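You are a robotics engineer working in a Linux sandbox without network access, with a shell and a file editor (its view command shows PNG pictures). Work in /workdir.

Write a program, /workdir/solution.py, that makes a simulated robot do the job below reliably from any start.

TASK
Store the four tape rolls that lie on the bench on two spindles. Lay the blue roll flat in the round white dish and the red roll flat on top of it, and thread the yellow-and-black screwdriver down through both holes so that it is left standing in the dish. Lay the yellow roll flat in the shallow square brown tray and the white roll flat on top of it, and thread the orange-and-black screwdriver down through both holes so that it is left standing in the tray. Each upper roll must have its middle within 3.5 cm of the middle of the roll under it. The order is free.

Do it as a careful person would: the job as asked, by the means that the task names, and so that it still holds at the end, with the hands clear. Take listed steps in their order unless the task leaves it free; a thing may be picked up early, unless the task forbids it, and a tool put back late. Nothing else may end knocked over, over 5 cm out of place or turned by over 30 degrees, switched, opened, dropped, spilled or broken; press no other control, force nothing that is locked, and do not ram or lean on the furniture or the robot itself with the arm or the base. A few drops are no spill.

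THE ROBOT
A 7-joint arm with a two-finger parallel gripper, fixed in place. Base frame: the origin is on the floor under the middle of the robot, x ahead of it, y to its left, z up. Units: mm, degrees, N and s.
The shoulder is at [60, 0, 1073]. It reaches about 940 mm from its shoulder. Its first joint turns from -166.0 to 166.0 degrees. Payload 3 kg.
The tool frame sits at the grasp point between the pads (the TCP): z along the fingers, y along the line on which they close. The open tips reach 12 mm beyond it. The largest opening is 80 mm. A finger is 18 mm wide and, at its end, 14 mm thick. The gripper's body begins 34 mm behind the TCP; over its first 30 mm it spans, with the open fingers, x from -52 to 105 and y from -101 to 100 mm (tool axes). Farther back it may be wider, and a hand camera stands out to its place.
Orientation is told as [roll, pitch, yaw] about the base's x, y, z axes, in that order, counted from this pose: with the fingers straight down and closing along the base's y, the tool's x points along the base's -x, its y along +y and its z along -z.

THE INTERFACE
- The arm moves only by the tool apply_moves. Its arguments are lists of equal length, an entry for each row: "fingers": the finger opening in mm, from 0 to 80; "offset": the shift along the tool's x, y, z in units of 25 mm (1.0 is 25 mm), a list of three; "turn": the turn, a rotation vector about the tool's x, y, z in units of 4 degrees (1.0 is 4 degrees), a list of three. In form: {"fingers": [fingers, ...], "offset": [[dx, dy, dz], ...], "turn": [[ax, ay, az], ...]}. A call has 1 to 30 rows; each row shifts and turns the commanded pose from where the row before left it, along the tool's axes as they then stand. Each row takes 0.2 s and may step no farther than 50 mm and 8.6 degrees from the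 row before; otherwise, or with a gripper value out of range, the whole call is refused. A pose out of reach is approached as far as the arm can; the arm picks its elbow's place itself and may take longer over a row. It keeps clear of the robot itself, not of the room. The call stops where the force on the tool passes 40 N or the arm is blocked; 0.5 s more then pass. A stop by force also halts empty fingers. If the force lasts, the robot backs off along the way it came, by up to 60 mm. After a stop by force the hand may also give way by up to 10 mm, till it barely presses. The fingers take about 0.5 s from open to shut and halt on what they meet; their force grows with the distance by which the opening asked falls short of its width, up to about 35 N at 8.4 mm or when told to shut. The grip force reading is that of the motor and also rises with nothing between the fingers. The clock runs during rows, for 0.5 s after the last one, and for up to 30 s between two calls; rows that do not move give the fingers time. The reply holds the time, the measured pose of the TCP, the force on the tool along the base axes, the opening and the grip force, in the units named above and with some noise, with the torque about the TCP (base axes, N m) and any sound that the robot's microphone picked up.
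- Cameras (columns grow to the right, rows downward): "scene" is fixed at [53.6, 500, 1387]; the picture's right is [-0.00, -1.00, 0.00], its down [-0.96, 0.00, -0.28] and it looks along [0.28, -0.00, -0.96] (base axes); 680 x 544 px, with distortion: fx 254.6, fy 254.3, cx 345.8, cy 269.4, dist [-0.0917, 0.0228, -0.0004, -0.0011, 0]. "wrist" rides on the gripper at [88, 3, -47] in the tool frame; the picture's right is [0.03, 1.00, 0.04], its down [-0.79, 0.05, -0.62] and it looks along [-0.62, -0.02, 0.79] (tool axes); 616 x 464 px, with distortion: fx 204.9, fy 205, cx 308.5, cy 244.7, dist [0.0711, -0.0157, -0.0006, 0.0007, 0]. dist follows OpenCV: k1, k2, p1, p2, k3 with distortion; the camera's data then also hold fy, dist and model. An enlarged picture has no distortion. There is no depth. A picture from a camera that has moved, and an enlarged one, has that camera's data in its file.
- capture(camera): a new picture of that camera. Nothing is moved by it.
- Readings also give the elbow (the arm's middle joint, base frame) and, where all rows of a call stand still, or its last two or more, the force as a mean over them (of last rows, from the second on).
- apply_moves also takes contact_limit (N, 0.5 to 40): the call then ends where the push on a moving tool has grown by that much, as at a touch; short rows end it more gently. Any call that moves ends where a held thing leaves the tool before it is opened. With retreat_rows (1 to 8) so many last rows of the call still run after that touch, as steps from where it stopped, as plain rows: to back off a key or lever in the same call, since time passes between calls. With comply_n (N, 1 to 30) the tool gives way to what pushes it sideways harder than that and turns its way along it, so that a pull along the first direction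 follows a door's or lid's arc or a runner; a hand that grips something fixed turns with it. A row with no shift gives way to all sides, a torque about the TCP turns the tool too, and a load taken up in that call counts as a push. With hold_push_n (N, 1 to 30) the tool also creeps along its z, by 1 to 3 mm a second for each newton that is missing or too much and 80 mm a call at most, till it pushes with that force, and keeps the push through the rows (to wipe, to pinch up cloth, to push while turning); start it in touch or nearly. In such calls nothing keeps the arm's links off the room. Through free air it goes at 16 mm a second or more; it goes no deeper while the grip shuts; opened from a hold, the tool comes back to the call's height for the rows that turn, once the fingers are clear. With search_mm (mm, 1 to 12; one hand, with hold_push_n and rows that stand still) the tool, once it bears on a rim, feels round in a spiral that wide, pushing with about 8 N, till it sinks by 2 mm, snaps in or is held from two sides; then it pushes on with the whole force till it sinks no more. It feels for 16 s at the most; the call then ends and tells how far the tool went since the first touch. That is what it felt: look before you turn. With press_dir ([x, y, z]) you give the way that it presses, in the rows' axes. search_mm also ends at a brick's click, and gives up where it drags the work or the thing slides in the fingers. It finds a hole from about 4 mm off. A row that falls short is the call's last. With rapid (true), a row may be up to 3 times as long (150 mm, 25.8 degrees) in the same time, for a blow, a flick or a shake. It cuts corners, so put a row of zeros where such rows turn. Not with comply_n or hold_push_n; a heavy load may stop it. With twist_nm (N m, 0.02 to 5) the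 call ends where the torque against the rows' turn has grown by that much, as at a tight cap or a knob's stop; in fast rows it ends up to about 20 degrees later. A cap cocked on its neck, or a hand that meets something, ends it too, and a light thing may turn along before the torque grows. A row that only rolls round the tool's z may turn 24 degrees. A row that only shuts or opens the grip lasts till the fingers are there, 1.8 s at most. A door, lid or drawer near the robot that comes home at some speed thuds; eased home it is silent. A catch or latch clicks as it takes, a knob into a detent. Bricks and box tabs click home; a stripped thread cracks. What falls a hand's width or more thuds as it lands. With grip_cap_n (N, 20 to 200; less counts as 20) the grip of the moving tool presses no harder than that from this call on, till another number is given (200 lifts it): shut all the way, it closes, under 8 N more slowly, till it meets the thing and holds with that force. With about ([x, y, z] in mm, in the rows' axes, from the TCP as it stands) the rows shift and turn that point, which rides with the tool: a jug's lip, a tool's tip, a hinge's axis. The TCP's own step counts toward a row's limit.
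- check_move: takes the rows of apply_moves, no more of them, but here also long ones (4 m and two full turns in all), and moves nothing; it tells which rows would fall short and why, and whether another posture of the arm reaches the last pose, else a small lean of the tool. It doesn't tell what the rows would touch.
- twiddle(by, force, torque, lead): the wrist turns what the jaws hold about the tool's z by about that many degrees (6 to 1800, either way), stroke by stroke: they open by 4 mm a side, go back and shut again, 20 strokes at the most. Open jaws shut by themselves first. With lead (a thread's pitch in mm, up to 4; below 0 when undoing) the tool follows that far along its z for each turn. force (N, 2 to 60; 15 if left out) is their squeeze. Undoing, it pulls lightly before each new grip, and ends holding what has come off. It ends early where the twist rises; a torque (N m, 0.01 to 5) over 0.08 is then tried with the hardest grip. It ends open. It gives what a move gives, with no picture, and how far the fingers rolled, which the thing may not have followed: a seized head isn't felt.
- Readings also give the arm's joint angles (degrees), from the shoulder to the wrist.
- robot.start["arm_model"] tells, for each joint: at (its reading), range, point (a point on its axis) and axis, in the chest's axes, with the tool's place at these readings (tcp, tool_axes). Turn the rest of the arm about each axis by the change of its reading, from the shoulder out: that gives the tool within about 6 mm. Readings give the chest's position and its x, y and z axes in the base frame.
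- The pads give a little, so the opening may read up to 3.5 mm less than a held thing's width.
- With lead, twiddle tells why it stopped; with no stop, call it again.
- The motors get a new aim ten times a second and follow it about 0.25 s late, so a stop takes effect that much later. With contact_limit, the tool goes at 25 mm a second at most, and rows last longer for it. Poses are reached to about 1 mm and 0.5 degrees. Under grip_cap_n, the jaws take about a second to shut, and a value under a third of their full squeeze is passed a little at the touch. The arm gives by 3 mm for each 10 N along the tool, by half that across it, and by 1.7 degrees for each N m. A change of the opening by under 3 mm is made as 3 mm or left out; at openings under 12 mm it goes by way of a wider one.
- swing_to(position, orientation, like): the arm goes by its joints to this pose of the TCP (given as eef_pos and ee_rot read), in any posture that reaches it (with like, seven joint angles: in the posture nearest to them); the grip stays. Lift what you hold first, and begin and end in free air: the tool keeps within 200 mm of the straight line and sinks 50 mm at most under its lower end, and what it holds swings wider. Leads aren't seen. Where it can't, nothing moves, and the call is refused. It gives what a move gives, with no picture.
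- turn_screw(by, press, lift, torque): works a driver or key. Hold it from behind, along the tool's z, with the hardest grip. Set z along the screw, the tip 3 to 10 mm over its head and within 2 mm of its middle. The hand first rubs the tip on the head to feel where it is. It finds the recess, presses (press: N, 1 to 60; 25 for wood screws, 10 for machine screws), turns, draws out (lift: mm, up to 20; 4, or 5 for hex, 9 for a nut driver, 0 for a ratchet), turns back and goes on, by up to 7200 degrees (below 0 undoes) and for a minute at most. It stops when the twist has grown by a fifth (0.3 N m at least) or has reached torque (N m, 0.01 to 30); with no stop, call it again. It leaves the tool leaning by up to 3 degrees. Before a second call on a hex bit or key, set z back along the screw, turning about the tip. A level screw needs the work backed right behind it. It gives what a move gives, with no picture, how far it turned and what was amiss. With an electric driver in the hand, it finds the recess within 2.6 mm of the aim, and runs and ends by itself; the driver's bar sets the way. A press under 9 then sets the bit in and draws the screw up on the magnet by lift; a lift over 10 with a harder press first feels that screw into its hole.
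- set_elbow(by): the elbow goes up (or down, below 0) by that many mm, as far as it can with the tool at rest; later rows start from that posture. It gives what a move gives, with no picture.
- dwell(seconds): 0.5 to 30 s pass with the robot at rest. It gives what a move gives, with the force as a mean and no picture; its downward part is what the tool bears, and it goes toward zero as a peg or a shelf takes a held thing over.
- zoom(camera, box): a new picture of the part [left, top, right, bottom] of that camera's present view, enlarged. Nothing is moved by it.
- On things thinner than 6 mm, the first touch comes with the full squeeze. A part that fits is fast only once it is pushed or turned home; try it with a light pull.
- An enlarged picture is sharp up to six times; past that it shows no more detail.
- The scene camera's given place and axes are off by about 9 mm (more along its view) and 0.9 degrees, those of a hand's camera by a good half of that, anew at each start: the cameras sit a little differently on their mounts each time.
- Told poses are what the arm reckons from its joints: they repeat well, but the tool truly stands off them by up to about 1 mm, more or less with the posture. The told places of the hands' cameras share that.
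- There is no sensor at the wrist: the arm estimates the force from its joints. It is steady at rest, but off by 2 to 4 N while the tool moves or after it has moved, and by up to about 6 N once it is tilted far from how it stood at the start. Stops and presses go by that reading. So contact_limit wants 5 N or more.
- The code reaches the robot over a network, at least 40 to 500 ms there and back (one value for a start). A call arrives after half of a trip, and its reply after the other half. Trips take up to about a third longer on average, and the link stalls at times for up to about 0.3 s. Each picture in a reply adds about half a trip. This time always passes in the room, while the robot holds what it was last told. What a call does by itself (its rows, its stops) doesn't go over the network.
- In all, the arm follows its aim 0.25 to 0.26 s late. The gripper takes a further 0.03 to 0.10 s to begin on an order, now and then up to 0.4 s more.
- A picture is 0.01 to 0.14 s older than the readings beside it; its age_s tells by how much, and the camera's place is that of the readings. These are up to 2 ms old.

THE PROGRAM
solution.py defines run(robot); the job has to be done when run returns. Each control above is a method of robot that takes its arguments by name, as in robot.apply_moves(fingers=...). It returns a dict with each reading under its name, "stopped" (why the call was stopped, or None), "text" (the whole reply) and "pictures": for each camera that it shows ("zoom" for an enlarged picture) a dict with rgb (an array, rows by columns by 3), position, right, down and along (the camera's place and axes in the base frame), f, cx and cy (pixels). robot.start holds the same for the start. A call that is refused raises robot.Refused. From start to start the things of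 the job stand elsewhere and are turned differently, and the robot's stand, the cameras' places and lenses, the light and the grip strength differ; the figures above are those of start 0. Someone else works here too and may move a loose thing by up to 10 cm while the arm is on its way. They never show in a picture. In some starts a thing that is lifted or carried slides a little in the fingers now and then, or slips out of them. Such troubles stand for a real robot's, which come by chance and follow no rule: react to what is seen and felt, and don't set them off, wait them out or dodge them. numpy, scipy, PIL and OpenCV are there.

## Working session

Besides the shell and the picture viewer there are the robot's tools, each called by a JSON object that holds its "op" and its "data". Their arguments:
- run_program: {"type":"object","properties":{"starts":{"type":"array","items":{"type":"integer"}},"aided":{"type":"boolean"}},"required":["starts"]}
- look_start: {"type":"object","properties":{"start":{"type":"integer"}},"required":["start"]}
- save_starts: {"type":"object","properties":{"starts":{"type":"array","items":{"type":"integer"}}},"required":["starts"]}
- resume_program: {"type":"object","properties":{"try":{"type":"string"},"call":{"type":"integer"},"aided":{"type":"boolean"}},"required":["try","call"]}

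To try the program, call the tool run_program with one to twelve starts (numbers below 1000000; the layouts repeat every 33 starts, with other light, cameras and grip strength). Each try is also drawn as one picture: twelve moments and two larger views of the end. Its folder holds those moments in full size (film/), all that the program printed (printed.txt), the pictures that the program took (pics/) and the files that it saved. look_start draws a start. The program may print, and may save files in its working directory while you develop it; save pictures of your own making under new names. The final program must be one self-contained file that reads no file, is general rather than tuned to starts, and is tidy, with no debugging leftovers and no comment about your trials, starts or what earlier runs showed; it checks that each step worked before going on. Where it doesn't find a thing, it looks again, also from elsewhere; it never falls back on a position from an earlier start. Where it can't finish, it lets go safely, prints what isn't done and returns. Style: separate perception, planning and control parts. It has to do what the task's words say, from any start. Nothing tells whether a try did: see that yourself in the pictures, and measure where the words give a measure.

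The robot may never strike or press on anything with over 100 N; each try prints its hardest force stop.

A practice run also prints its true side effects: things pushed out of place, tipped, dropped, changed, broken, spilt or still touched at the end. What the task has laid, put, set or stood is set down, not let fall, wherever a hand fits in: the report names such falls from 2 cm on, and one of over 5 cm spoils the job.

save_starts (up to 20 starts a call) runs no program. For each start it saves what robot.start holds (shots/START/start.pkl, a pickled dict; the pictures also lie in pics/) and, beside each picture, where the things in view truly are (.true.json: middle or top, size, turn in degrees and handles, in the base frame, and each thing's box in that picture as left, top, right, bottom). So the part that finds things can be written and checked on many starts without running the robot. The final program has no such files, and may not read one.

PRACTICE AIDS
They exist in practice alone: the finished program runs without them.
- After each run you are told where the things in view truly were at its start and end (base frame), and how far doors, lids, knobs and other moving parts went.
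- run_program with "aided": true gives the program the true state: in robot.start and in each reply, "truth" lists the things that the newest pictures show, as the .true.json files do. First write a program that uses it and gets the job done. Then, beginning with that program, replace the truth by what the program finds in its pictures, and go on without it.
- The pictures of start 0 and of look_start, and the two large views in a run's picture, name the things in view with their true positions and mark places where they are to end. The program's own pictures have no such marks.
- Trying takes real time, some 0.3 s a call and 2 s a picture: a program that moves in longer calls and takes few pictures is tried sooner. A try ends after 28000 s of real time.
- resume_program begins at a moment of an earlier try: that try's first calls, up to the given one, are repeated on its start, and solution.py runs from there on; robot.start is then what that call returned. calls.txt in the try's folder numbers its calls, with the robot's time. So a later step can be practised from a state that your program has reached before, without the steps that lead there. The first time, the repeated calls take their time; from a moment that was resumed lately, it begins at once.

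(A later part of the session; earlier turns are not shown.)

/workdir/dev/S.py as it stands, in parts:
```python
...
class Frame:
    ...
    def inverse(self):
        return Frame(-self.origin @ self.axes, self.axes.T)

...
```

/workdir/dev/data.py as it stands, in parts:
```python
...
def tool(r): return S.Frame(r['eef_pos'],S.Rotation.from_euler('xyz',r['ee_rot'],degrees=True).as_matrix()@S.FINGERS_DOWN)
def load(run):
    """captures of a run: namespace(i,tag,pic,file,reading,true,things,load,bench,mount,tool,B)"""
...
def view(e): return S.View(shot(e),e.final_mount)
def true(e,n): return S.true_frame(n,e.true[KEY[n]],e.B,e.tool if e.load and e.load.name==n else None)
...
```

```bash
cd /workdir && grep -n -A22 'STEP yellow screwdriver 1' runs/054_start243/dev.txt | cut -c1-200; cat dev/data.py; cat src/b4_scene.py
```

```text
108:111 STEP yellow screwdriver 1
109-111  plan grip the yellow screwdriver cost 174 ok 8/30 [347. 765. 835. 218.   0.   6.] cpu 36
110-113  again yellow screwdriver 0.81 1.0 2.9 best 0.80 1.00
111-113  seen yellow screwdriver 0.80 1.00 [379. 788. 834.] err [1.3 0.6 0.4] tip [0.7 1.4 0.4]
112-115  again yellow screwdriver 0.62 1.0 0.3 best 0.72 1.00
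113-115  seen yellow screwdriver 0.72 1.00 [378. 788. 834.] err [1.1 0.5 0.4] tip [0.9 0.8 0.4]
114-119  butt yellow screwdriver 0.13 0.4
115-119  plan thread the yellow screwdriver cost 156 ok 188/476 [ 637.  394. 1096.  190.    0.   83.] cpu 38
116-119  plan get a view cost 26 ok 87/108 [ 511.  551. 1069.  130.    0.   50.] cpu 38
117-121  butt yellow screwdriver 0.28 0.2
118-121  again red roll 0.86 1.0 1.0 best 0.86 1.00
119-121  seen red roll 0.86 1.00 [641. 395. 890.] err [-0.9  0.4  0.4] tilt 0.0/0
120-121  plan thread the yellow screwdriver cost 149 ok 120/476 [ 635.  395. 1096.  180.    0.   83.] cpu 39
121-121  plan travel cost 11 ok 73/81 [ 511.  551. 1147.  155.    0.   70.] cpu 40
122-123  butt yellow screwdriver 0.09 0.4
123-123 SLIP the yellow screwdriver has slid in the fingers
124-123 STEP yellow screwdriver 2
125-123  plan put the yellow screwdriver aside cost inf ok 0/6 [163. 774. 835.  37.   0.   6.] cpu 40
126-123 SETBACK there is no clear way to put the yellow screwdriver aside [ 652.  395. 1146.  180.   -0.   90.]
127-124 STEP yellow screwdriver 3
128-124  plan put the yellow screwdriver aside cost inf ok 0/6 [163. 774. 835.  37.   0.   6.] cpu 40
129-124 SETBACK there is no clear way to put the yellow screwdriver aside [ 643.  389. 1196.  180.   -0.   90.]
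130-124 STEP yellow screwdriver 4
--
148:124 STEP yellow screwdriver 10
149-124  plan put the yellow screwdriver aside cost inf ok 0/6 [163. 774. 835.  37.   0.   6.] cpu 40
150-124 SETBACK there is no clear way to put the yellow screwdriver aside [ 643.  389. 1196.  180.   -0.   90.]
151-124 STEP orange screwdriver 1
152-124  plan put the yellow screwdriver aside cost inf ok 0/6 [163. 774. 835.  37.   0.   6.] cpu 40
153-124 SETBACK there is no clear way to put the yellow screwdriver aside [ 643.  389. 1196.  180.   -0.   90.]
154-124 STEP orange screwdriver 2
155-124  plan put the yellow screwdriver aside cost inf ok 0/6 [163. 774. 835.  37.   0.   6.] cpu 40
156-124 SETBACK there is no clear way to put the yellow screwdriver aside [ 643.  389. 1196.  180.   -0.   90.]
157-124 STEP orange screwdriver 3
158-124  plan put the yellow screwdriver aside cost inf ok 0/6 [163. 774. 835.  37.   0.   6.] cpu 40
159-124 SETBACK there is no clear way to put the yellow screwdriver aside [ 643.  389. 1196.  180.   -0.   90.]
160-124 STEP orange screwdriver 4
161-124  plan put the yellow screwdriver aside cost inf ok 0/6 [163. 774. 835.  37.   0.   6.] cpu 40
162-124 SETBACK there is no clear way to put the yellow screwdriver aside [ 643.  389. 1196.  180.   -0.   90.]
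163-124 STEP orange screwdriver 5
164-124  plan put the yellow screwdriver aside cost inf ok 0/6 [163. 774. 835.  37.   0.   6.] cpu 40
165-124 SETBACK there is no clear way to put the yellow screwdriver aside [ 643.  389. 1196.  180.   -0.   90.]
166-124 STEP orange screwdriver 6
167-124  plan put the yellow screwdriver aside cost inf ok 0/6 [163. 774. 835.  37.   0.   6.] cpu 40
168-124 SETBACK there is no clear way to put the yellow screwdriver aside [ 643.  389. 1196.  180.   -0.   90.]
169-124 STEP orange screwdriver 7
170-124  plan put the yellow screwdriver aside cost inf ok 0/6 [163. 774. 835.  37.   0.   6.] cpu 40
import sys,glob,pickle,types; sys.path.insert(0,'/workdir/dev')
import cv2,numpy as np,S
KEY=S.KEY
def tool(r): return S.Frame(r['eef_pos'],S.Rotation.from_euler('xyz',r['ee_rot'],degrees=True).as_matrix()@S.FINGERS_DOWN)
def load(run):
    """captures of a run: namespace(i,tag,pic,file,reading,true,things,load,bench,mount,tool,B)"""
    L=pickle.load(open(run+'/log.pkl','rb')); t0=S.parse(L[0][2].get('truth',[])); B=t0['dish']['foot_top_z'][0] if t0 else None
    files=[f for f in sorted(glob.glob(run+'/pics/*.png')) if '/000_' not in f]; out=[]
    for i,(n,kw,rep) in enumerate(L):
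        if 'eef_pos' in rep: last=rep
        if n=='capture' and len(out)<len(files):
            st=kw['state']
            out.append(types.SimpleNamespace(run=run,i=i,tag=kw['tag'].replace('_run_module_as_main/_run_code/',''),pic=list(rep['pictures'].values())[0],file=files[len(out)],reading=last,true=kw['true'],B=B,
              things={k:S.Frame(*v) for k,v in st['things'].items()},load=st['load'] and S.Load(st['load'][0],S.Frame(*st['load'][1:])),bench=st['bench'],front=st.get('front') and S.Frame(*st['front']),mount=S.Frame(*st['mount']),tool=tool(last)))
    for e in out: e.final_mount=out[-1].mount; e.final_bench=out[-1].bench
    return out
def shot(e):
    pic=dict(e.pic,rgb=cv2.imread(e.file)[...,::-1].copy())
    a=S.Arm(types.SimpleNamespace(start=e.reading,capture=lambda camera:{'pictures':{'wrist':pic}})); return a.shot()
def view(e): return S.View(shot(e),e.final_mount)
def true(e,n): return S.true_frame(n,e.true[KEY[n]],e.B,e.tool if e.load and e.load.name==n else None)
def at(run,i): return [e for e in load(run) if e.i==i][0]
def tile(n,f,v,txt='',size=290):
    lk=S.looks(n,f.local(v.camera.origin)); o,st,seen=S.trace_edges(lk,f,v,6.); r=S.rate(n,f,v)
    P=v.project(f.place(lk.edges)); Q=P[seen] if seen.sum()>5 else P; Q=np.vstack([Q]+[v.project(f.place(sp)) for _,sp in lk.patches]).clip(0,620); c=(Q.min(0)+Q.max(0))/2; k=size/(np.ptp(Q,axis=0).max()*1.35+8)
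    im=cv2.warpAffine(v.rgb*(.6+.4*v.clear[...,None]),np.c_[np.eye(2)*k,size/2-c*k],(size,size),flags=cv2.INTER_CUBIC).clip(0,255)[...,::-1].astype(np.uint8).copy()
    u=lambda p:tuple(map(int,np.clip(np.rint((p-c)*k+size/2),-999,999)))
    for p,a,s in zip(P,st/(1+(o/2.2)**4),seen): cv2.circle(im,u(p),1 if s else 0,(int(255*(1-a)),int(255*a),int(255*(1-a))),-1)
    for _,sp in lk.patches:
        for p in v.project(f.place(sp)): cv2.circle(im,u(p),0,(255,255,255),-1)
    cv2.putText(im,'%.2f e%.2f p%s s%.2f'%(r.score,S.rate.last[0],np.round(S.rate.last[1],2),r.seen),(2,14),0,.45,(255,255,255)); cv2.putText(im,txt,(2,size-5),0,.45,(255,255,255))
    return im
def tiles(T,cols=6):
    T=list(T)
    while len(T)%cols: T.append(T[0]*0)
    cv2.imwrite('/workdir/view/s.png',np.vstack([np.hstack(T[i:i+cols]) for i in range(0,len(T),cols)]))
def world(run,i):
    """planner as it stood after call i (beliefs from the next capture)"""
    L=pickle.load(open(run+'/log.pkl','rb')); st=L[0][2]; E=load(run); e=([e for e in E if e.i>i] or E[-1:])[0]
    r=[rep for n,kw,rep in L[:i+1] if 'eef_pos' in rep][-1]
    arm=S.Arm(types.SimpleNamespace(start=r)); k=S.Kinematics(st); arm.pose[3]=S.wrap(arm.pose[3],k.azimuth(arm.pose)+45)
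    sc=S.Scene(st['pictures']['scene']['position'],e.bench); sc.things=dict(e.things); sc.mount=e.mount; sc.front=e.front; sc.tall=S.cKDTree(np.load(run+'/tall.npy'))
    sc.berths={k:[true(E[0],n) for n in k if KEY[n] in E[0].true] for k in(S.ROLLS,S.DRIVERS)}
    if e.load and 2<r['width']<36 and r['grasp_force']>5: arm.load=e.load
    S.OUT=sys.stdout
    return S.Planner(k,sc,arm),e
# ---- calibration ----

def fit_mount(marks, bench):
    """The hand camera's true mount and the bench's height.

    Each mark is the name of a round thing, a view, and where that view puts the middle of its rim.
    """
    landmarks, rays = [], []
    for name, view, point in marks:
        near = [k for k, (other, place) in enumerate(landmarks) if other == name and level_distance(place, point) < 32]
        rays.append((near[0] if near else len(landmarks), SEAT_HEIGHT[name], view.told, unit(view.camera.local(point))))
        if not near:
            landmarks.append((name, point))

    def misses(x):
        mount, places = Frame(x[:3], turn(x[3:6])), x[7:].reshape(-1, 2)
        return np.concatenate([x[:3] / 15, x[3:6] / 1.3, [(x[6] - bench) / 40]]
                              + [np.cross(ray, (told @ mount).local([*places[k], x[6] + height]))
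                                 for k, height, told, ray in rays])

    x = np.concatenate([np.zeros(6), [bench], *(place[:2] for _, place in landmarks)])
    for loss in ("soft_l1", "cauchy"):
        x = least_squares(misses, x, loss=loss, f_scale=0.8).x
    note('calib', len(marks), x[:7].round(2), np.percentile(abs(misses(x)[7:]), [50, 90, 100]).round(2))  #DEV
    return Frame(x[:3], turn(x[3:6])), float(x[6])


# ---- what is known of the bench ----

# The least score at which a thing counts as seen; plain things have more look-alikes.
CREDIBLE = {**dict.fromkeys(THINGS, 0.25), **dict.fromkeys(DRIVERS, 0.3), "white roll": 0.45, DISH: 0.5, TRAY: 0.38}
SURVEY_RADIUS = 400.0       # of what a survey's view covers
CLUTTER_HEIGHT = 45.0       # allowed for anywhere on the bench; what is much taller is mapped


def outline(name, frame, margin=2.0):
    """The corners of a convex body round a roll or a screwdriver's handle."""
    if name in ROLLS:
        rings = [circle(ROLL_RADIUS + margin, height, 24)[0] for height in (-margin, ROLL_HEIGHT + margin)]
    else:
        rings = [circle(radius + margin, share * HANDLE_LENGTH[name], 12)[0][:, ::-1]
                 for share, radius in HANDLE_PROFILE]
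    return frame.place(np.vstack(rings))


def ahead_of(view):
    """The middle of what a survey's view covers, at the camera's height."""
    return view.camera.origin + 230 * heading(bearing(view.camera.axes[:, 2]))


def middle_of(name, frame):
    """The point of a thing to look at."""
    return frame.place([HANDLE_LENGTH[name] * 0.8, 0, 0] if name in DRIVERS else SEAT_HEIGHT[name] * UP)


def displacement(name, before, after):
    """How far the part of the thing that has gone farthest lies from where it was."""
    if name in DRIVERS:
        ends = np.outer([0, HANDLE_LENGTH[name]], heading(0.0))
        return float(np.linalg.norm(before.place(ends) - after.place(ends), axis=1).max())
    return float(np.linalg.norm(middle_of(name, before) - middle_of(name, after)))


def merit(sighting):
    return sighting.score * min(sighting.seen / 0.7, 1.0) ** 2


def refit_held_roll(name, held, tool, view):
    """How a held roll lies in the tool's frame now; as before, unless the view shows otherwise."""
    guesses = (tool @ Frame(sunk * UP, turn([0, tipped, 0])) @ held
               for sunk, tipped in product((0, 6, 12, 19, -6), (0, -7, 7, -14, 14, -22, 22)))
    kept, *slid = (rate(name, fit(name, guess, view, BETWEEN_PADS, tool), view, held=True) for guess in guesses)
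    best = max(slid, key=merit)
    if merit(best) < merit(kept) + 0.15:
        best = kept
    note_held(name, tool, held, best)  #DEV
    return tool.inverse() @ best.frame if best.score > 0.3 else held


def driver_has_slid(name, held, tool, view):
    """Only the butt of a held screwdriver is in view: it tells that it has slid, but not how."""
    sighting = rate(name, fit(name, tool @ held, view, SHIFT, tool), view, held=True)
    butt = tool.place(held.origin)
    sunk = np.cross(unit(butt - view.camera.origin), sighting.frame.origin - butt) @ tool.axes[:, 1]
    note(' butt', name, round(sighting.score, 2), round(sunk, 1))  #DEV
    return sighting.score < 0.12 or abs(sunk) > 3.3


def front_edge(surface):
    """The frame on the edge of the bench nearest to the robot, with x across the bench."""
    normals = heading(np.arange(0.0, 360.0, 2.0))
    distances = np.percentile(surface @ normals.T, 1.0, axis=0)
    best = np.argmax(distances)
    return Frame(distances[best] * normals[best], turn(bearing(normals[best]) * UP))


class Scene:
    """Where the bench, the things of the job and the tall obstacles have been seen."""

    def __init__(self, fixed_camera, bench):
        self.mount = Frame(0 * UP)
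        self.bench = bench
        self.front = None
        self.things = {}
        self.last_seen = {}                     # of things that have been picked up or lost from sight
        self.off_centre = set()                 # upper rolls whose bore the roll under them partly blocks
        self.suspected = set()                  # those that have looked so; looks count against each only once
        self.best_shots = {}                    # of the survey, each with its merit and bench height
        self.berths = {ROLLS: [], DRIVERS: []}  # where such things lay on the bench, so that there is room for one
        self.fixtures = np.array(fixed_camera) + 20.0 * np.array(list(product((-1, 1), repeat=3)))
        self.tall = cKDTree(self.fixtures)

    def view(self, shot):
        return View(shot, self.mount)

    def add_station(self, shots):
        """Takes in the bench's height and the things that these shots show better than any before."""
        views = [self.view(shot) for shot in shots]
        points = stereo_points(views)
        middle = ahead_of(views[0])
        points = points[np.hypot(*(points - middle).T[:2]) < SURVEY_RADIUS]
        if len(points) < 300:
            return
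        middle[2] = commonest_height(points)
        note('station', middle.round(), len(points))  #DEV
        for name in THINGS:
            for sighting in search(name, views[0], middle, SURVEY_RADIUS):
                if merit(sighting) > self.best_shots.get(name, [CREDIBLE[name]])[0]:
                    self.things[name], self.best_shots[name] = sighting.frame, (merit(sighting), shots[0], middle[2])
                    note_seen(name, sighting)  #DEV
        if self.best_shots:
            self.bench = np.median([height for _, _, height in self.best_shots.values()])
        self._map_obstacles(points)

    def calibrate(self, shots):
        marks = []
        for view, name in product(map(self.view, shots), set(ROUND_THINGS) & set(self.things)):
            for rough in sorted(search(name, view, self.things[name].origin, 60.0), key=merit)[-1:]:
                sighting = rate(name, fit(name, rough.frame, view, SHIFT), view)
                middle = middle_of(name, sighting.frame)
                if sighting.seen > 0.9 and sighting.score > 0.45 and unit(view.camera.origin - middle)[2] > 0.55:
                    marks.append((name, view, middle))
        self.mount, self.bench = fit_mount(marks, self.bench)

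    def take_stock(self, series):
        """Goes through the survey's shots again with the calibrated camera."""
        self.tall = cKDTree(self.fixtures)
        clouds = [stereo_points([self.view(shot) for shot in shots]) for shots in series]
        for points in clouds:
            self._map_obstacles(points)
        points = np.vstack(clouds)
        self.front = front_edge(thinned(points[np.abs(points[:, 2] - self.bench) < 5] * [1, 1, 0], 12.0, 10))
        note('front', self.front.origin.round(), round(bearing(self.front.origin)))  #DEV
        for name in self.best_shots:
            self.forget(name)
        for name, (_, shot, _) in self.best_shots.items():
            if self.update(name, self.view(shot), radius=60.0):
                self._note_berth(name)

    def _map_obstacles(self, points):
        tall = obstacle_points(points[points[:, 2] > self.bench + CLUTTER_HEIGHT + 25])
        self.tall = cKDTree(np.vstack([self.tall.data, tall]))

    def forget(self, name, hint=None):
        self.off_centre.discard(name)
        frame = self.things.pop(name, None)
        self.last_seen[name] = hint or frame or self.last_seen.get(name)

    def take(self, name):
        """Notes that the thing is in the hand now."""
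        self._note_berth(name)
        self.forget(name)

    def _note_berth(self, name):
        if name in BELOW and self.on_bench(name):
            frame, berths = self.things[name], self.berths[kind_of(name)]
            berths[:] = [berth for berth in berths if displacement(name, berth, frame) > 20] + [frame]

    def on_bench(self, name):
        frame = self.things[name]
        return frame.tilt() < 12 and frame.origin[2] < lying(name, self.bench * UP).origin[2] + 12

    def seat(self, name):
        """Where the middle of a roll's underside belongs."""
        return middle_of(BELOW[name], self.things[BELOW[name]])

    def bore(self, name):
        """For a screwdriver: the middle of the floor inside its rolls, and of their upper rim."""
        spindle = SPINDLE_OF[name]
        floor = np.append(self.things[spindle.lower].origin[:2], self.bench + FLOOR_HEIGHT[spindle.holder])
        return floor, middle_of(spindle.upper, self.things[spindle.upper])

    def in_place(self, name):
        """Whether the thing, and all that belongs under it, is where the job wants it."""
        if name not in self.things or name not in BELOW:
            return name in self.things
        if name in self.off_centre or not self.in_place(BELOW[name]):
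            return False
        frame = self.things[name]
        if name in ROLLS:
            offset = frame.origin - self.seat(name)
            return (np.hypot(*offset[:2]) < (12 if BELOW[name] == DISH else 28) and abs(offset[2]) < 8
                    and frame.tilt() < 7)
        floor, rim = self.bore(name)
        tip = frame.place([DRIVER_LENGTH[name], 0, 0])
        return (level_distance(tip, floor) < BORE_RADIUS and abs(tip[2] - floor[2]) < 15
                and np.hypot(*frame.local(rim)[1:]) < BORE_RADIUS + 5 and -frame.axes[2, 0] > np.cos(np.radians(28)))

    def lying_on(self, name):
        """The things that lie or stand on this one, from the top down."""
        if name in DRIVERS or name not in self.things:
            return []
        middle = middle_of(name, self.things[name])
        others = {other: middle_of(other, frame) for other, frame in self.things.items()}
        return sorted((other for other, place in others.items()
                       if level_distance(place, middle) < 70 and place[2] > middle[2] + 25),
                      key=lambda other: -others[other][2])

    def _level(self, name, place):
        """The height nearest to `place` at which the thing could be lying flat."""
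        levels = np.zeros(1)
        if name in ROLLS:
            in_tray = TRAY in self.things and level_distance(place, self.things[TRAY].origin) < 35
            levels = np.add.outer([SEAT_HEIGHT[TRAY] * in_tray, DISH_HEIGHT], [0, ROLL_HEIGHT]).ravel()
        return self.bench + levels[np.argmin(np.abs(self.bench + levels - place[2]))]

    def _settled(self, name, frame, view):
        """The thing fitted from that frame on: lying flat, unless the picture clearly shows otherwise."""
        free = rate(name, fit(name, frame, view, ANY_MOTION if name in BELOW else SLIDE_AND_SPIN), view)
        eye, middle = view.camera.origin, middle_of(name, free.frame)
        flat = lying(name, self._level(name, free.frame.origin) * UP, bearing(free.frame.axes[:, 0]))
        wanted = middle_of(name, flat)
        flat.origin += eye + (middle - eye) * (wanted[2] - eye[2]) / (middle[2] - eye[2]) - wanted
        flat = rate(name, fit(name, flat, view, SLIDE_AND_SPIN), view)
        if name in DRIVERS and displacement(name, free.frame, flat.frame) < 9:
            return flat._replace(score=max(flat.score, free.score * (free.seen > 0.6)))
        return free if free.seen > 0.6 and free.score > 1.25 * flat.score + 0.05 else flat

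    def _occupied(self, name, frame):
        """Whether another roll is known to be where this one seems to be; glare can lend it a false colour."""
        return any(other != name and other in self.things and displacement(name, self.things[other], frame) < 20
                   for other in (ROLLS if name in ROLLS else ()))

    def _search(self, name, view, middle, radius):
        levels = range(0, 73, 24) if name in ROLLS else range(0, 121, 30) if name in DRIVERS else [0]
        rough = [sighting for level in levels
                 for sighting in search(name, view, np.append(middle[:2], self.bench + level), radius)]
        sightings = [self._settled(name, sighting.frame, view) for sighting in sorted(rough, key=merit)[-3:]]
        sightings = [sighting for sighting in sightings if not self._occupied(name, sighting.frame)]
        if name in DRIVERS and self.in_place(BELOW[name]) and level_distance(middle, self.bore(name)[1]) < radius:
            sightings.append(search_standing(name, view, *self.bore(name)))
        return max(sightings, key=merit, default=None)

    def update(self, name, view, middle=None, radius=130.0):
        """Looks for the thing where it was, then round `middle`; returns whether it has been seen."""
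        before = self.things.get(name)
        view = view.without([outline(other, self.things[other]) for other in self.lying_on(name)])
        if middle is None:
            middle = middle_of(name, before or self.last_seen[name])
        best = self._search(name, view, middle, radius)
        if best and merit(best) < CREDIBLE[name]:
            best = None
        if before:
            again = rate(name, fit(name, before, view, SLIDE_AND_SPIN), view)
            note(' again', name, round(again.score, 2), round(again.seen, 2), round(displacement(name, before, again.frame), 1), 'best', best and '%.2f %.2f' % (best.score, best.seen))  #DEV
            if (again.seen > 0.2 and again.score > CREDIBLE[name] and displacement(name, before, again.frame) < 5
                    and not (best and merit(best) > 0.8 * again.score)):
                best = again
        if best:
            self._put(name, best.frame, view)
            self._check_centring(name, view)
        note_seen(name, best)  #DEV
        return bool(best)

    def _check_centring(self, name, view):
        _, lower, upper, driver = SPINDLE_OF[name]
        if (name == upper and name not in self.suspected and self.in_place(name) and not self.in_place(driver)
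                and area_in_bore(lower, view, self.things[name]) > 150):
            self.off_centre.add(name)
            self.suspected.add(name)
            note('OFFCENTRE', name)  #DEV

    def _put(self, name, frame, view):
        """A roll that has been moved and still lies as high has taken along what bears it."""
        stacked = name in ROLLS and self.in_place(name)
        before, self.things[name] = self.things.get(name), frame
        if stacked and level_distance(frame.origin, before.origin) > 22 and abs(frame.origin - before.origin)[2] < 5:
            if BELOW[name] == TRAY:
                self.update(TRAY, view)
            else:
                shift = Frame((frame.origin - before.origin) * [1, 1, 0])
                self._put(BELOW[name], shift @ self.things[BELOW[name]], view)
```

```bash
cd /workdir && cat src/a_head.py src/b2_shapes.py src/b3_search.py
```

```text
"""Stack four tape rolls in pairs and stand a screwdriver through each pair.

Parts, in order: the things and their geometry, perception, planning, control, the job.
Lengths are in mm and angles in degrees; positions are in the robot's base frame.
"""
from collections import Counter, namedtuple
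from contextlib import suppress
from copy import copy
from functools import partial
from itertools import product

import cv2
import numpy as np
from scipy.optimize import least_squares
from scipy.spatial import cKDTree
from scipy.spatial.transform import Rotation
from scipy.stats import gmean

# ======================================================================================
# The things and their geometry
# ======================================================================================

Spindle = namedtuple("Spindle", "holder lower upper driver")
DISH, TRAY = "white dish", "brown tray"
SPINDLES = (Spindle(DISH, "blue roll", "red roll", "yellow screwdriver"),
            Spindle(TRAY, "yellow roll", "white roll", "orange screwdriver"))
ROLLS = tuple(name for s in SPINDLES for name in (s.lower, s.upper))
DRIVERS = tuple(s.driver for s in SPINDLES)
THINGS = ROLLS + (DISH, TRAY) + DRIVERS
ROUND_THINGS = ROLLS + (DISH,)
SPINDLE_OF = {name: s for s in SPINDLES for name in s}
BELOW = {name: under for s in SPINDLES for under, name in zip(s, s[1:])}

ROLL_RADIUS, ROLL_HEIGHT, BORE_RADIUS, WALL_MIDDLE = 52.0, 48.0, 36.5, 43.5
CORE_RADIUS = 38.2                              # of the card core's upper edge
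DISH_RADIUS, DISH_HEIGHT = 54.5, 24.0
TRAY_HALF, TRAY_HEIGHT, TRAY_WALL = np.array([79.7, 69.7]), 30.0, 2.6
SEAT_HEIGHT = {DISH: DISH_HEIGHT, TRAY: 3.5, **dict.fromkeys(ROLLS, ROLL_HEIGHT)}   # of a roll laid on it
FLOOR_HEIGHT = {DISH: 8.0, TRAY: 3.5}           # where the screwdriver's tip comes to stand
DRIVER_LENGTH = dict(zip(DRIVERS, (214.0, 204.0)))
HANDLE_LENGTH = dict(zip(DRIVERS, (107.0, 99.0)))
HANDLE_RADIUS, COLLAR_RADIUS, SHAFT_RADIUS = 16.0, 13.5, 3.0
HANDLE_PROFILE = ((0.0, 6.0), (0.04, 12.5), (0.13, 16.5), (0.5, 16.7), (0.77, 13.3), (0.92, 13.3), (1.0, 10.0))
BLACK_BAND = (0.17, 0.763)                      # like the profile, in shares of the handle's length
CAPS = ((0.15, 17.5), (0.89, 13.0))             # middles and radii of the handle's coloured ends

UP = np.array([0.0, 0.0, 1.0])
FINGERS_DOWN = np.diag([-1.0, 1.0, -1.0])


class Setback(Exception):
    """A step has not gone as planned; the job looks again and goes on from what it finds."""


class OutOfReach(Setback):
    """The planner has found no pose or path for a step."""


class Frame:
    """A rigid placement.

    Rolls, dish and tray have their origin in the middle of the underside and z up;
    a screwdriver has it at the butt, with x towards the tip.
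    """

    def __init__(self, origin, axes=None):
        self.origin = np.array(origin, float)
        self.axes = np.eye(3) if axes is None else np.array(axes, float)

    def __matmul__(self, other):
        return Frame(self.place(other.origin), self.axes @ other.axes)

    def place(self, points):
        return np.asarray(points, float) @ self.axes.T + self.origin

    def local(self, points):
        return (np.asarray(points, float) - self.origin) @ self.axes

    def inverse(self):
        return Frame(-self.origin @ self.axes, self.axes.T)

    def tilt(self):
        return float(np.degrees(np.arccos(np.clip(self.axes[2, 2], -1, 1))))


def kind_of(name):
    return ROLLS if name in ROLLS else DRIVERS


def turn(vector):
    """Rotation matrix of a rotation vector."""
    return Rotation.from_rotvec(vector, degrees=True).as_matrix()


def lying(name, place, yaw=0.0):
    """The frame of a thing that lies on a level surface at `place`."""
    frame = Frame(place, turn(yaw * UP))
    return frame @ Frame(HANDLE_RADIUS * UP, turn([0, 2.1, 0])) if name in DRIVERS else frame


def heading(angle):
    """Level unit vector(s) at that angle from the x axis."""
    angle = np.radians(angle)
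    return np.stack([np.cos(angle), np.sin(angle), np.zeros_like(angle)], -1)


def bearing(vector):
    return float(np.degrees(np.arctan2(vector[1], vector[0])))


def dip(direction):
    """How far a unit vector points under the horizon."""
    return float(np.degrees(np.arcsin(np.clip(-direction[2], -1, 1))))


def wrap(angle, middle=0.0):
    """The same angle within half a turn of `middle`."""
    return (angle - middle + 180.0) % 360.0 - 180.0 + middle


def unit(vector):
    return vector / np.maximum(np.linalg.norm(vector, axis=-1, keepdims=True), 1e-9)


def hinge(value):
    return np.maximum(value, 0.0)


def level_distance(a, b):
    return float(np.hypot(a[0] - b[0], a[1] - b[1]))


def make_pose(position, yaw, pitch=0.0, roll=0.0):
    """A tool pose [x, y, z, yaw, roll, pitch].

    With all angles zero the fingers point down and the camera looks along +x. Pitch swings
    the fingers back about the line on which they close, roll swings them to the left.
    """
    return np.array([*position, yaw, roll, pitch], float)


def pose_axes(poses):
    poses = np.asarray(poses)
    turns = Rotation.from_euler("ZXY", poses[..., 3:].reshape(-1, 3), degrees=True)
    return turns.as_matrix().reshape(poses.shape[:-1] + (3, 3)) @ FINGERS_DOWN


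def pose_frame(pose):
    return Frame(pose[:3], pose_axes(pose))


def frame_pose(frame, near_yaw):
    yaw, roll, pitch = Rotation.from_matrix(frame.axes @ FINGERS_DOWN).as_euler("ZXY", degrees=True)
    return make_pose(frame.origin, wrap(yaw, near_yaw), pitch, roll)


def shifted(pose, offset):
    return np.concatenate([pose[:3] + offset, pose[3:]])


# ---- what the things look like ----

PAINTS = {  # hue, its tolerance, range of saturation, range of brightness against the surroundings
    "blue": (222, 25, (0.35, 1.0), (0.0, 9.0)),
    "red": (0, 14, (0.50, 1.0), (0.0, 9.0)),
    "yellow": (51, 15, (0.36, 1.0), (0.5, 9.0)),
    "orange": (19, 11, (0.45, 1.0), (0.5, 9.0)),
    "brown": (29, 11, (0.45, 1.0), (0.0, 9.0)),
    "card": (25, 25, (0.35, 1.0), (0.0, 1.0)),
    "white": (0, 180, (0.0, 0.33), (1.0, 9.0)),
    "black": (0, 180, (0.0, 0.50), (0.0, 0.6)),
    "blue in a bore": (222, 35, (0.20, 1.0), (0.2, 9.0)),
    "yellow in a bore": (51, 15, (0.78, 1.0), (0.3, 9.0)),
}

# Points on a thing's edges, the directions across and along them, the number of the edge that each
# belongs to, its patches (pairs of a paint and some points that have it), and whether it is dark,
# so that the picture grows lighter across each edge.
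Looks = namedtuple("Looks", "edges across along numbers patches dark")


def paint_match(paint, rgb, surroundings):
    """From 0 to 1: how well each colour passes for that paint."""
    hsv = cv2.cvtColor(rgb.reshape(1, -1, 3), cv2.COLOR_RGB2HSV).reshape(rgb.shape)
    hue, tolerance, saturations, brightnesses = PAINTS[paint]
    brightness = hsv[..., 2] / (surroundings + 1.0)
    misses = (hinge(np.abs(wrap(hsv[..., 0] - hue)) - tolerance) / 8,
              np.abs(hsv[..., 1] - np.clip(hsv[..., 1], *saturations)) / 0.14,
              np.abs(brightness - np.clip(brightness, *brightnesses)) / 0.25)
    return hinge(1 - sum(misses))


def circle(radius, height, count=60):
    angles = np.arange(count) * 360.0 / count
    return radius * heading(angles) + height * UP, heading(angles), heading(angles + 90)


def straight(points, across, along):
    return points, np.broadcast_to(across, points.shape), np.broadcast_to(along, points.shape)


def joined(edges):
    return [np.vstack(parts) for parts in zip(*edges)]


def part_of(edge, chosen):
    return [part[chosen] for part in edge]


def roll_looks(paint, eye, held):
    core, rim, foot = circle(CORE_RADIUS, ROLL_HEIGHT), circle(ROLL_RADIUS, ROLL_HEIGHT), circle(ROLL_RADIUS, 0)
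    near = rim[1] @ eye > ROLL_RADIUS
    wall = circle(ROLL_RADIUS, ROLL_HEIGHT - 14)[0][rim[1] @ eye > ROLL_RADIUS + eye[2] / 8]
    if held:
        return [part_of(core, core[1] @ eye > 0), part_of(foot, near), part_of(rim, rim[1] @ eye > -15)], []
    if eye[2] < ROLL_HEIGHT + 0.25 * np.hypot(*eye[:2]) and near.any():     # from the side, only its outline shows
        graze = np.degrees(np.arccos(ROLL_RADIUS / np.hypot(*eye[:2])))
        return [straight(ROLL_RADIUS * out + np.outer(np.linspace(8, ROLL_HEIGHT - 4, 14), UP), out, UP)
                for out in heading(bearing(eye) + np.array([-graze, graze]))] + [part_of(foot, near)], []
    face = circle((ROLL_RADIUS + CORE_RADIUS) / 2, ROLL_HEIGHT, 30)[0]
    bore = circle(BORE_RADIUS, ROLL_HEIGHT - 14, 30)[0]
    return [core, part_of(rim, ~near)], [(paint, face if paint == "white" else np.vstack([face, wall])),
                                         ("card", bore[np.argsort(bore @ eye)[:10]])]


def dish_looks(paint):
    return ([circle(DISH_RADIUS, DISH_HEIGHT, 90)],
            [(paint, np.vstack([circle(radius, DISH_HEIGHT, 10)[0] for radius in (14, 30, 47)]))])


def tray_looks(paint, eye):
    edges = []
    for across, along in zip(*circle(1, 0, 4)[1:]):
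        foot = (across + np.linspace(-0.93, 0.93, 20)[:, None] * along) * [*TRAY_HALF, 0]
        rim = foot + TRAY_HEIGHT * UP
        if (eye - foot[0]) @ across > 0:
            edges.append(joined([straight(foot, across, along), straight(rim[::3], -across, along)]))
        else:
            edges.append(straight(rim - TRAY_WALL * across, across, along))
    return edges, [(paint, level_grid(Frame(TRAY_HEIGHT * UP), (-66, 67), (-55, 56), 22).reshape(-1, 3))]


def driver_looks(paint, eye, handle, length):
    axis, front = heading(0.0), unit(eye * [0, 1, 1])
    side = np.cross(axis, front)

    def skin(shares, angles):
        shares, angles = (a.reshape(-1, 1) for a in np.meshgrid(shares, np.radians(angles)))
        radii = np.interp(shares, *zip(*HANDLE_PROFILE))
        return shares * handle * axis + radii * (np.cos(angles) * front + np.sin(angles) * side)

    edges = []
    for sign, border, (share, radius) in zip((-1, 1), BLACK_BAND, CAPS):
        ray = unit(share * handle * axis - eye)
        ahead = sign * unit(axis - ray[0] * ray)
        ball = Frame(share * handle * axis, np.column_stack([ahead, side, ray]))
        points, across, along = part_of(circle(radius, 0, 24), np.arange(-6, 7))
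        edges += [(ball.place(points), -across @ ball.axes.T, along @ ball.axes.T),
                  straight(skin(border, np.linspace(-35, 35, 8)), ahead, side)]
    shaft = np.linspace(handle + 12, length - 8, 10)[:, None] * axis
    shaft = shaft[(np.linalg.norm(np.cross(ball.origin - eye, unit(shaft - eye)), axis=1) > radius + 2) | (ray[0] < 0)]
    graze = np.degrees(np.arccos(HANDLE_RADIUS / max(eye @ front, HANDLE_RADIUS)))
    edges += [straight(points, sign * side, axis) for sign in (-1, 1)
              for points in (skin(np.linspace(0.2, 0.72, 12), sign * graze), shaft + 2.5 * sign * side)]
    return [joined(edges)], [(paint, skin(0.09, (-50, -30, 30, 50))),
                             ("black", skin(np.linspace(0.26, 0.66, 6), (-40, 0, 40))),
                             (paint, skin((0.83, 0.9), (-40, -15, 15, 40)))]


def looks(name, eye, held=False):
    """The look of a thing from `eye`, all in the thing's own frame."""
    paint = name.split()[0]
    if name in DRIVERS:
        edges, patches = driver_looks(paint, eye, HANDLE_LENGTH[name], DRIVER_LENGTH[name])
    elif name in ROLLS:
        edges, patches = roll_looks(paint, eye, held)
    else:
        edges, patches = dish_looks(paint) if name == DISH else tray_looks(paint, eye)
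    numbers = np.repeat(np.arange(len(edges)), [len(edge[0]) for edge in edges])
    return Looks(*joined(edges), numbers, patches, name == TRAY)


# ---- fitting a thing to a picture ----

# Ways in which a thing may move: 0 to 2 are shifts along x, y and z, 3 to 5 turns about them.
SLIDE, SLIDE_AND_SPIN, SHIFT, BETWEEN_PADS, ANY_MOTION = (0, 1), (0, 1, 5), (0, 1, 2), (0, 1, 2, 4, 5), range(6)

Sighting = namedtuple("Sighting", "score frame seen")


def contrast(change, only_lighter=False):
    return np.linalg.norm(hinge(change) if only_lighter else change, axis=-1)


def trace_edges(look, frame, view, reach):
    """For each edge point: how far off the picture has its edge, how clear that is, and if it is in view."""
    offsets = np.linspace(-reach, reach, 33)
    lines = look.edges[:, None] + offsets[:, None] * look.across[:, None]
    rgb, clear = view.colours(frame.place([lines + aside * look.along[:, None] for aside in (-2.0, 0.0, 2.0)]))
    across = contrast(np.gradient(rgb.mean(0), offsets, axis=1), look.dark)
    along = contrast(rgb[2] - rgb[0]) / 4.0
    across, along = (cv2.GaussianBlur(slopes, (7, 1), 1.3) for slopes in (across, along))
    first, last = (view.project(frame.place(lines[:, end])) for end in (0, -1))
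    pixel = 2 * reach / (np.linalg.norm(last - first, axis=1) + 1.0)
    sharpness = (across - 2 * along) * (np.clip(pixel, 0.8, 2.0) / (rgb[1].max((1, 2)) + 30))[:, None]
    crest = (across[:, 1:-1] >= across[:, :-2]) & (across[:, 1:-1] > across[:, 2:])
    peaks, offsets = hinge(sharpness[:, 1:-1]) * crest, offsets[1:-1]
    best = (peaks * np.exp(-(offsets / reach) ** 2)).argmax(1)
    seen = clear[1, :, 10:-10].all(1)
    return offsets[best], seen * np.clip((peaks[np.arange(len(best)), best] - 0.015) / 0.06, 0, 1), seen


def fit(name, frame, view, freedom, tool=None):
    """Moves the frame, in the ways that `freedom` allows, until the thing's edges lie on the picture's.

    The ways are along and about the base's axes, or the tool's if that holds the thing.
    """
    eye, lever = view.camera.origin, 50.0
    ways = np.kron(np.eye(2), tool.axes if tool else np.eye(3))[:, freedom]
    for reach in (12.0 if name in DRIVERS else 9.0, 8.0, 6.0, 5.0, 3.5, 3.5)[2 if tool else 0:]:
        look = looks(name, frame.local(eye), bool(tool))
        offsets, strength, _ = trace_edges(look, frame, view, reach)
        points = frame.place(look.edges)
        found = frame.place(look.edges + offsets[:, None] * look.across)
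        normals = unit(np.cross(found - eye, look.along @ frame.axes.T))
        misses = ((found - points) * normals).sum(1)
        pivot = points.mean(0)
        effects = np.hstack([normals, np.cross(points - pivot, normals) / lever]) @ ways
        weights = strength
        for spread in (reach / 2, reach / 4, reach / 6, reach / 6):
            weighted = effects.T * weights
            change = np.linalg.solve(weighted @ effects + 0.02 * np.eye(len(freedom)), weighted @ misses)
            weights = strength / (1 + ((misses - effects @ change) / spread) ** 2)
        motion = ways @ np.clip(change, -12, 12)
        spin = turn(np.degrees(motion[3:] / lever))
        frame = Frame(pivot + motion[:3] + spin @ (frame.origin - pivot), spin @ frame.axes)
    return frame


def rate(name, frame, view, held=False):
    """How well the picture bears out each edge and patch of the thing, and how much of it is in view."""
    look = looks(name, frame.local(view.camera.origin), held)
    offsets, clearness, seen = trace_edges(look, frame, view, 6.0)
    borne_out = np.bincount(look.numbers, clearness / (1 + (offsets / 2.2) ** 4))
    edge_scores = (borne_out + 0.5) / (np.bincount(look.numbers, seen) + 1.5)
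    around = level_grid(Frame(frame.place(look.edges.mean(0))), (-100, 101), (-100, 101), 20)
    surroundings = np.median(view.colours(around)[0].max(2))
    paint_scores = []
    for paint, points in look.patches:
        rgb, clear = view.colours(frame.place(points))
        paint_scores.append((paint_match(paint, rgb, surroundings) @ clear + 0.1) / (clear.sum() + 0.15))
    rate.last = gmean(edge_scores), paint_scores, surroundings  #DEV
    telling = 1.0 if look.patches or held else 0.3      # a bare outline confirms a thing, but does not find one
    return Sighting(gmean(edge_scores) * np.prod(paint_scores) ** 0.7, frame, telling * seen.mean())


# ---- searching a picture ----

def edge_layers(rgb, only_lighter):
    """How clear an edge each pixel has, for sixteen directions across it."""
    brightness = cv2.dilate(rgb.max(2), None)[..., None] + 30
    slope_x, slope_y = (cv2.Sobel(rgb, -1, *order) / brightness for order in ((1, 0), (0, 1)))
    slopes = np.array([contrast(slope_x * x + slope_y * y, only_lighter)
                       for x, y, _ in np.float32(heading(np.arange(16) * 22.5))])
    return np.clip(1.5 * (slopes - 2 * np.maximum(np.roll(slopes, 4, 0), np.roll(slopes, -4, 0))), 0, 1)


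def likely_places(name, view, middle, radius):
    """Where within `radius` of `middle`, and at its height, the thing may be lying flat."""
    step, margin = 2.5, 48
    look = looks(name, 1000 * UP)
    anchor = (look.edges.min(0) + look.edges.max(0)) / 2 * [1, 1, 0]
    span = (-radius - margin * step, radius + (margin + 0.5) * step)
    face = lying(name, 0 * UP).place(look.edges)[:, 2].mean() * UP
    grid = level_grid(Frame(middle + face), span, span, step)
    rgb, clear = view.colours(grid)
    edges = edge_layers(rgb, look.dark)
    if name == TRAY:        # its outline is the rim on the far sides and the foot on the near ones
        edges = np.maximum(edges, edge_layers(view.colours(grid - face)[0], look.dark))
    patches = [patch for patch in look.patches if patch[0] != "card"]
    layers = dict(enumerate(edges))
    for paint in dict(patches):
        layers[paint] = paint_match(paint, rgb, cv2.blur(rgb.max(2), (81, 81)))
    layers = {key: cv2.GaussianBlur(np.where(clear, layer, 0.2).astype(np.float32), (0, 0), 0.7)
              for key, layer in layers.items()}
    size = len(grid) - 2 * margin

    def tally(points, keys, yaw):
        total = np.zeros((size, size), np.float32)
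        for (x, y, _), key in zip(np.rint((points - anchor) @ turn(yaw * UP).T / step).astype(int) + margin, keys):
            total += layers[key][y:y + size, x:x + size]
        return total / len(points)

    best, best_yaw = np.zeros((2, size, size), np.float32)
    directions = np.array([bearing(across) for across in look.across])
    for yaw in range(0, 360 if name in DRIVERS else 180 if name == TRAY else 1, 6):
        score = tally(look.edges, np.rint((directions + yaw) / 22.5).astype(int) % 16, yaw)
        for paint, points in patches:
            score *= 0.15 + 0.85 * tally(points, [paint] * len(points), yaw)
        best_yaw[score > best] = yaw
        best = np.maximum(best, score)
    peaks = np.argwhere((best == cv2.dilate(best, np.ones((7, 7)))) & (best > 0.06))
    places = []
    for peak in sorted(map(tuple, peaks), key=lambda peak: -best[peak])[:5]:
        yaw = best_yaw[peak]
        places.append(lying(name, grid[margin:, margin:][peak] - face - turn(yaw * UP) @ anchor, yaw))
    return places


def search(name, view, middle, radius):
    """Sightings of the thing lying flat near `middle`."""
    return [rate(name, fit(name, place, view, SLIDE_AND_SPIN), view)
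            for place in likely_places(name, view, middle, radius)]


def area_in_bore(name, view, upper):
    """How much of the named roll's face shows through the bore of the roll that lies on it at `upper`."""
    step, eye = 2.0, view.camera.origin
    grid = level_grid(upper, (-BORE_RADIUS, BORE_RADIUS), (-BORE_RADIUS, BORE_RADIUS), step)
    rgb, clear = view.colours(grid)
    for points in (grid, grid + (eye - grid) * ROLL_HEIGHT / upper.local(eye)[2]):
        clear &= np.linalg.norm(upper.local(points)[..., :2], axis=-1) < BORE_RADIUS - 3
    area_in_bore.last = rgb, clear  #DEV
    painted = paint_match(name.split()[0] + " in a bore", cv2.blur(rgb, (3, 3)), 40.0) > 0.9
    return step ** 2 * np.sum(clear & painted)


def leaning(name, tip, rim, toward):
    """The frame of a screwdriver that stands on `tip` and leans on one side of the bore round `rim`."""
    axis = rim + (BORE_RADIUS - SHAFT_RADIUS) * heading(toward) - tip
    if np.linalg.norm(axis) > DRIVER_LENGTH[name] - HANDLE_LENGTH[name]:
        axis -= (COLLAR_RADIUS - SHAFT_RADIUS) / unit(axis)[2] * heading(toward)
    axis = unit(axis)
    axes = turn(bearing(-axis) * UP) @ turn([0, np.degrees(np.arcsin(axis[2])), 0])
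    return Frame(tip + DRIVER_LENGTH[name] * axis, axes)


def search_standing(name, view, floor, rim):
    """The best sighting of a screwdriver that stands in a bore."""
    view = view.without(lowest=rim[2] + 3)

    def sighting(stance):
        tip = np.append(stance[:2], 0) / max(np.hypot(*stance[:2]) / BORE_RADIUS, 1)
        return rate(name, leaning(name, floor + tip, rim, stance[2]), view)

    stances = [np.append(out * heading(toward + aside)[:2], toward) for toward in np.arange(0, 360, 15.0)
               for out, aside in ((0, 0), (11, 0), (22, 0), (-16, 0), (-33, 0), (-22, 55), (-22, -55))]
    stance = max(stances, key=lambda stance: sighting(stance).score)
    for pace in (7.0, 5.0, 3.0, 2.0):
        stance = max(stance + pace * np.array(list(product((-1, 0, 1), repeat=3))),
                     key=lambda stance: sighting(stance).score)
    best = rate(name, fit(name, sighting(stance).frame, view, SLIDE), view)
    # Less evidence will do here: nothing else rises out of a bore, and the rolls hide the shaft.
    return Sighting(best.score ** 0.6, best.frame, min(1.5 * best.seen, 1.0))
```

```bash
cd /workdir; cat > /tmp/a.py <<'E'
import data,S,cv2,numpy as np
E=[e for e in data.load('runs/054_start243') if e.load and e.load.name in S.DRIVERS]
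T=[]
for e in E:
    n,h=e.load; f=e.tool@h; t=data.true(e,n)
    print(e.i,(e.tool.inverse()@t).origin.round(1),h.origin.round(1),(e.tool.inverse()@t).axes[:,0].round(2),h.axes[:,0].round(2))
    v=data.view(e); T.append(cv2.imread(e.file))
cv2.imwrite('view/s.png',np.hstack(T))
E
dev/py /tmp/a.py; grep -h ' butt ' runs/*/dev.txt | awk '{print $3,$5,$6}' | sort -k2 -n | head -40 | tr '\n' ';'; grep -h ' butt ' runs/*/dev.txt | wc -l; cat src/b1_view.py | head -75
```

```text
119 [35.4  0.5  3.9] [36.6 -0.3  4.6] [-1.   -0.   -0.06] [-1.   -0.   -0.07]
121 [35.6 -0.4  3.4] [36.6 -0.3  4.6] [-1.    0.   -0.05] [-1.   -0.   -0.07]
123 [35.7 -0.   4.4] [36.6 -0.3  4.6] [-1.    0.   -0.06] [-1.   -0.   -0.07]
orange 0.0 -10.2;orange 0.0 -4.0;orange 0.0 -8.8;orange 0.0 -9.2;yellow 0.05 -1.6;yellow 0.09 0.4;yellow 0.13 0.4;orange 0.16 -0.0;yellow 0.16 -0.3;orange 0.2 -0.2;orange 0.2 0.2;yellow 0.21 -0.1;yellow 0.22 -0.1;orange 0.23 0.4;yellow 0.23 0.3;yellow 0.23 0.8;orange 0.24 -1.2;orange 0.24 -5.5;yellow 0.24 -0.5;yellow 0.25 -0.2;yellow 0.28 0.2;yellow 0.28 0.2;yellow 0.28 0.2;yellow 0.28 0.3;orange 0.29 -0.2;yellow 0.29 -0.1;yellow 0.29 0.3;yellow 0.29 0.3;yellow 0.3 -0.2;yellow 0.3 -0.3;yellow 0.3 0.3;orange 0.31 -0.6;orange 0.31 -0.9;yellow 0.31 -0.6;yellow 0.31 0.1;yellow 0.31 0.3;orange 0.32 -0.6;orange 0.32 0.1;orange 0.32 0.7;yellow 0.32 -0.5;500
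# ======================================================================================
# Perception
# ======================================================================================

# A picture of the hand camera, and the corners of each convex body that the hand held before it.
Shot = namedtuple("Shot", "picture screens")


class View:
    """A shot made ready for measuring; `mount` corrects the told place of its camera."""

    def __init__(self, shot, mount):
        picture = shot.picture
        axes = np.column_stack([picture["right"], picture["down"], picture["along"]])
        self.told = Frame(picture["position"], Rotation.from_matrix(axes).as_matrix())
        self.camera = self.told @ mount
        self.focus = np.array([picture["f"], picture.get("fy", picture["f"])])
        self.centre = np.array([picture["cx"], picture["cy"]]) - 0.5
        self.distortion = np.array(picture.get("dist", np.zeros(5)), float)
        self.rgb = cv2.GaussianBlur(np.asarray(picture["rgb"], np.float32), (0, 0), 0.6)
        self.clear = np.pad(np.ones(np.subtract(self.rgb.shape[:2], 4), np.float32), 2)
        self.lowest = -np.inf
        self._hide(shot.screens)

    def _hide(self, screens):
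        for corners in screens:
            pixels = np.clip(self.project(corners), -9999, 9999).astype(np.int32)
            cv2.fillConvexPoly(self.clear, cv2.convexHull(pixels), 0.0)

    def without(self, screens=(), lowest=-np.inf):
        """The same view, less what further screens hide and what lies under a height."""
        view = copy(self)
        view.clear, view.lowest = self.clear.copy(), lowest
        view._hide(screens)
        return view

    def project(self, points):
        x, y, depth = np.moveaxis(self.camera.local(points), -1, 0)
        x, y = x / np.maximum(depth, 1.0), y / np.maximum(depth, 1.0)
        k1, k2, p1, p2, k3 = self.distortion
        square = np.minimum(x * x + y * y, 4.0)
        factor = 1 + square * (k1 + square * (k2 + square * k3)) + np.clip(2 * (p1 * y + p2 * x), -0.1, 0.1)
        return np.stack([x * factor + p2 * square, y * factor + p1 * square], -1) * self.focus + self.centre

    def colours(self, points):
        """The colours in the direction of points [..., 3], and which of them are in clear view."""
        shape = points.shape[:-1]
        pixels = np.clip(self.project(points), -9, 9999).reshape(len(points), -1, 2).astype(np.float32)
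        rgb = cv2.remap(self.rgb, pixels, None, cv2.INTER_LINEAR, borderMode=cv2.BORDER_REPLICATE)
        clear = cv2.remap(self.clear, pixels, None, cv2.INTER_LINEAR) > 0.99
        return rgb.reshape(*shape, 3), clear.reshape(shape) & (points[..., 2] > self.lowest)


def level_grid(frame, x_range, y_range, step):
    """Points [rows, columns, 3] in the frame's xy plane; x runs along the columns."""
    x, y = np.meshgrid(np.arange(*x_range, step), np.arange(*y_range, step))
    return frame.place(np.dstack([x, y, np.zeros_like(x)]))


# ---- depth from a moving camera ----

def fine_detail(view, grid):
    """The view's detail on a grid, free of exposure and soft shadows; a fourth channel tells what is in view."""
    rgb, clear = view.colours(grid)
    fine, coarse = (cv2.GaussianBlur(np.log(rgb + 18.0), (0, 0), sigma) for sigma in (0.7, 2.0))
    return np.dstack([fine - coarse, cv2.erode(clear.astype(np.float32), np.ones((7, 7)))])


def local_energy(detail):
    return cv2.GaussianBlur(cv2.transform(detail * detail, np.float32([[1, 1, 1, 0]])), (0, 0), 2.0)


def stereo_points(views):
    """Points on edges and texture, from views that differ from the first by a level shift."""
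    camera, depth, step = views[0].camera, 400.0, 2.0
```

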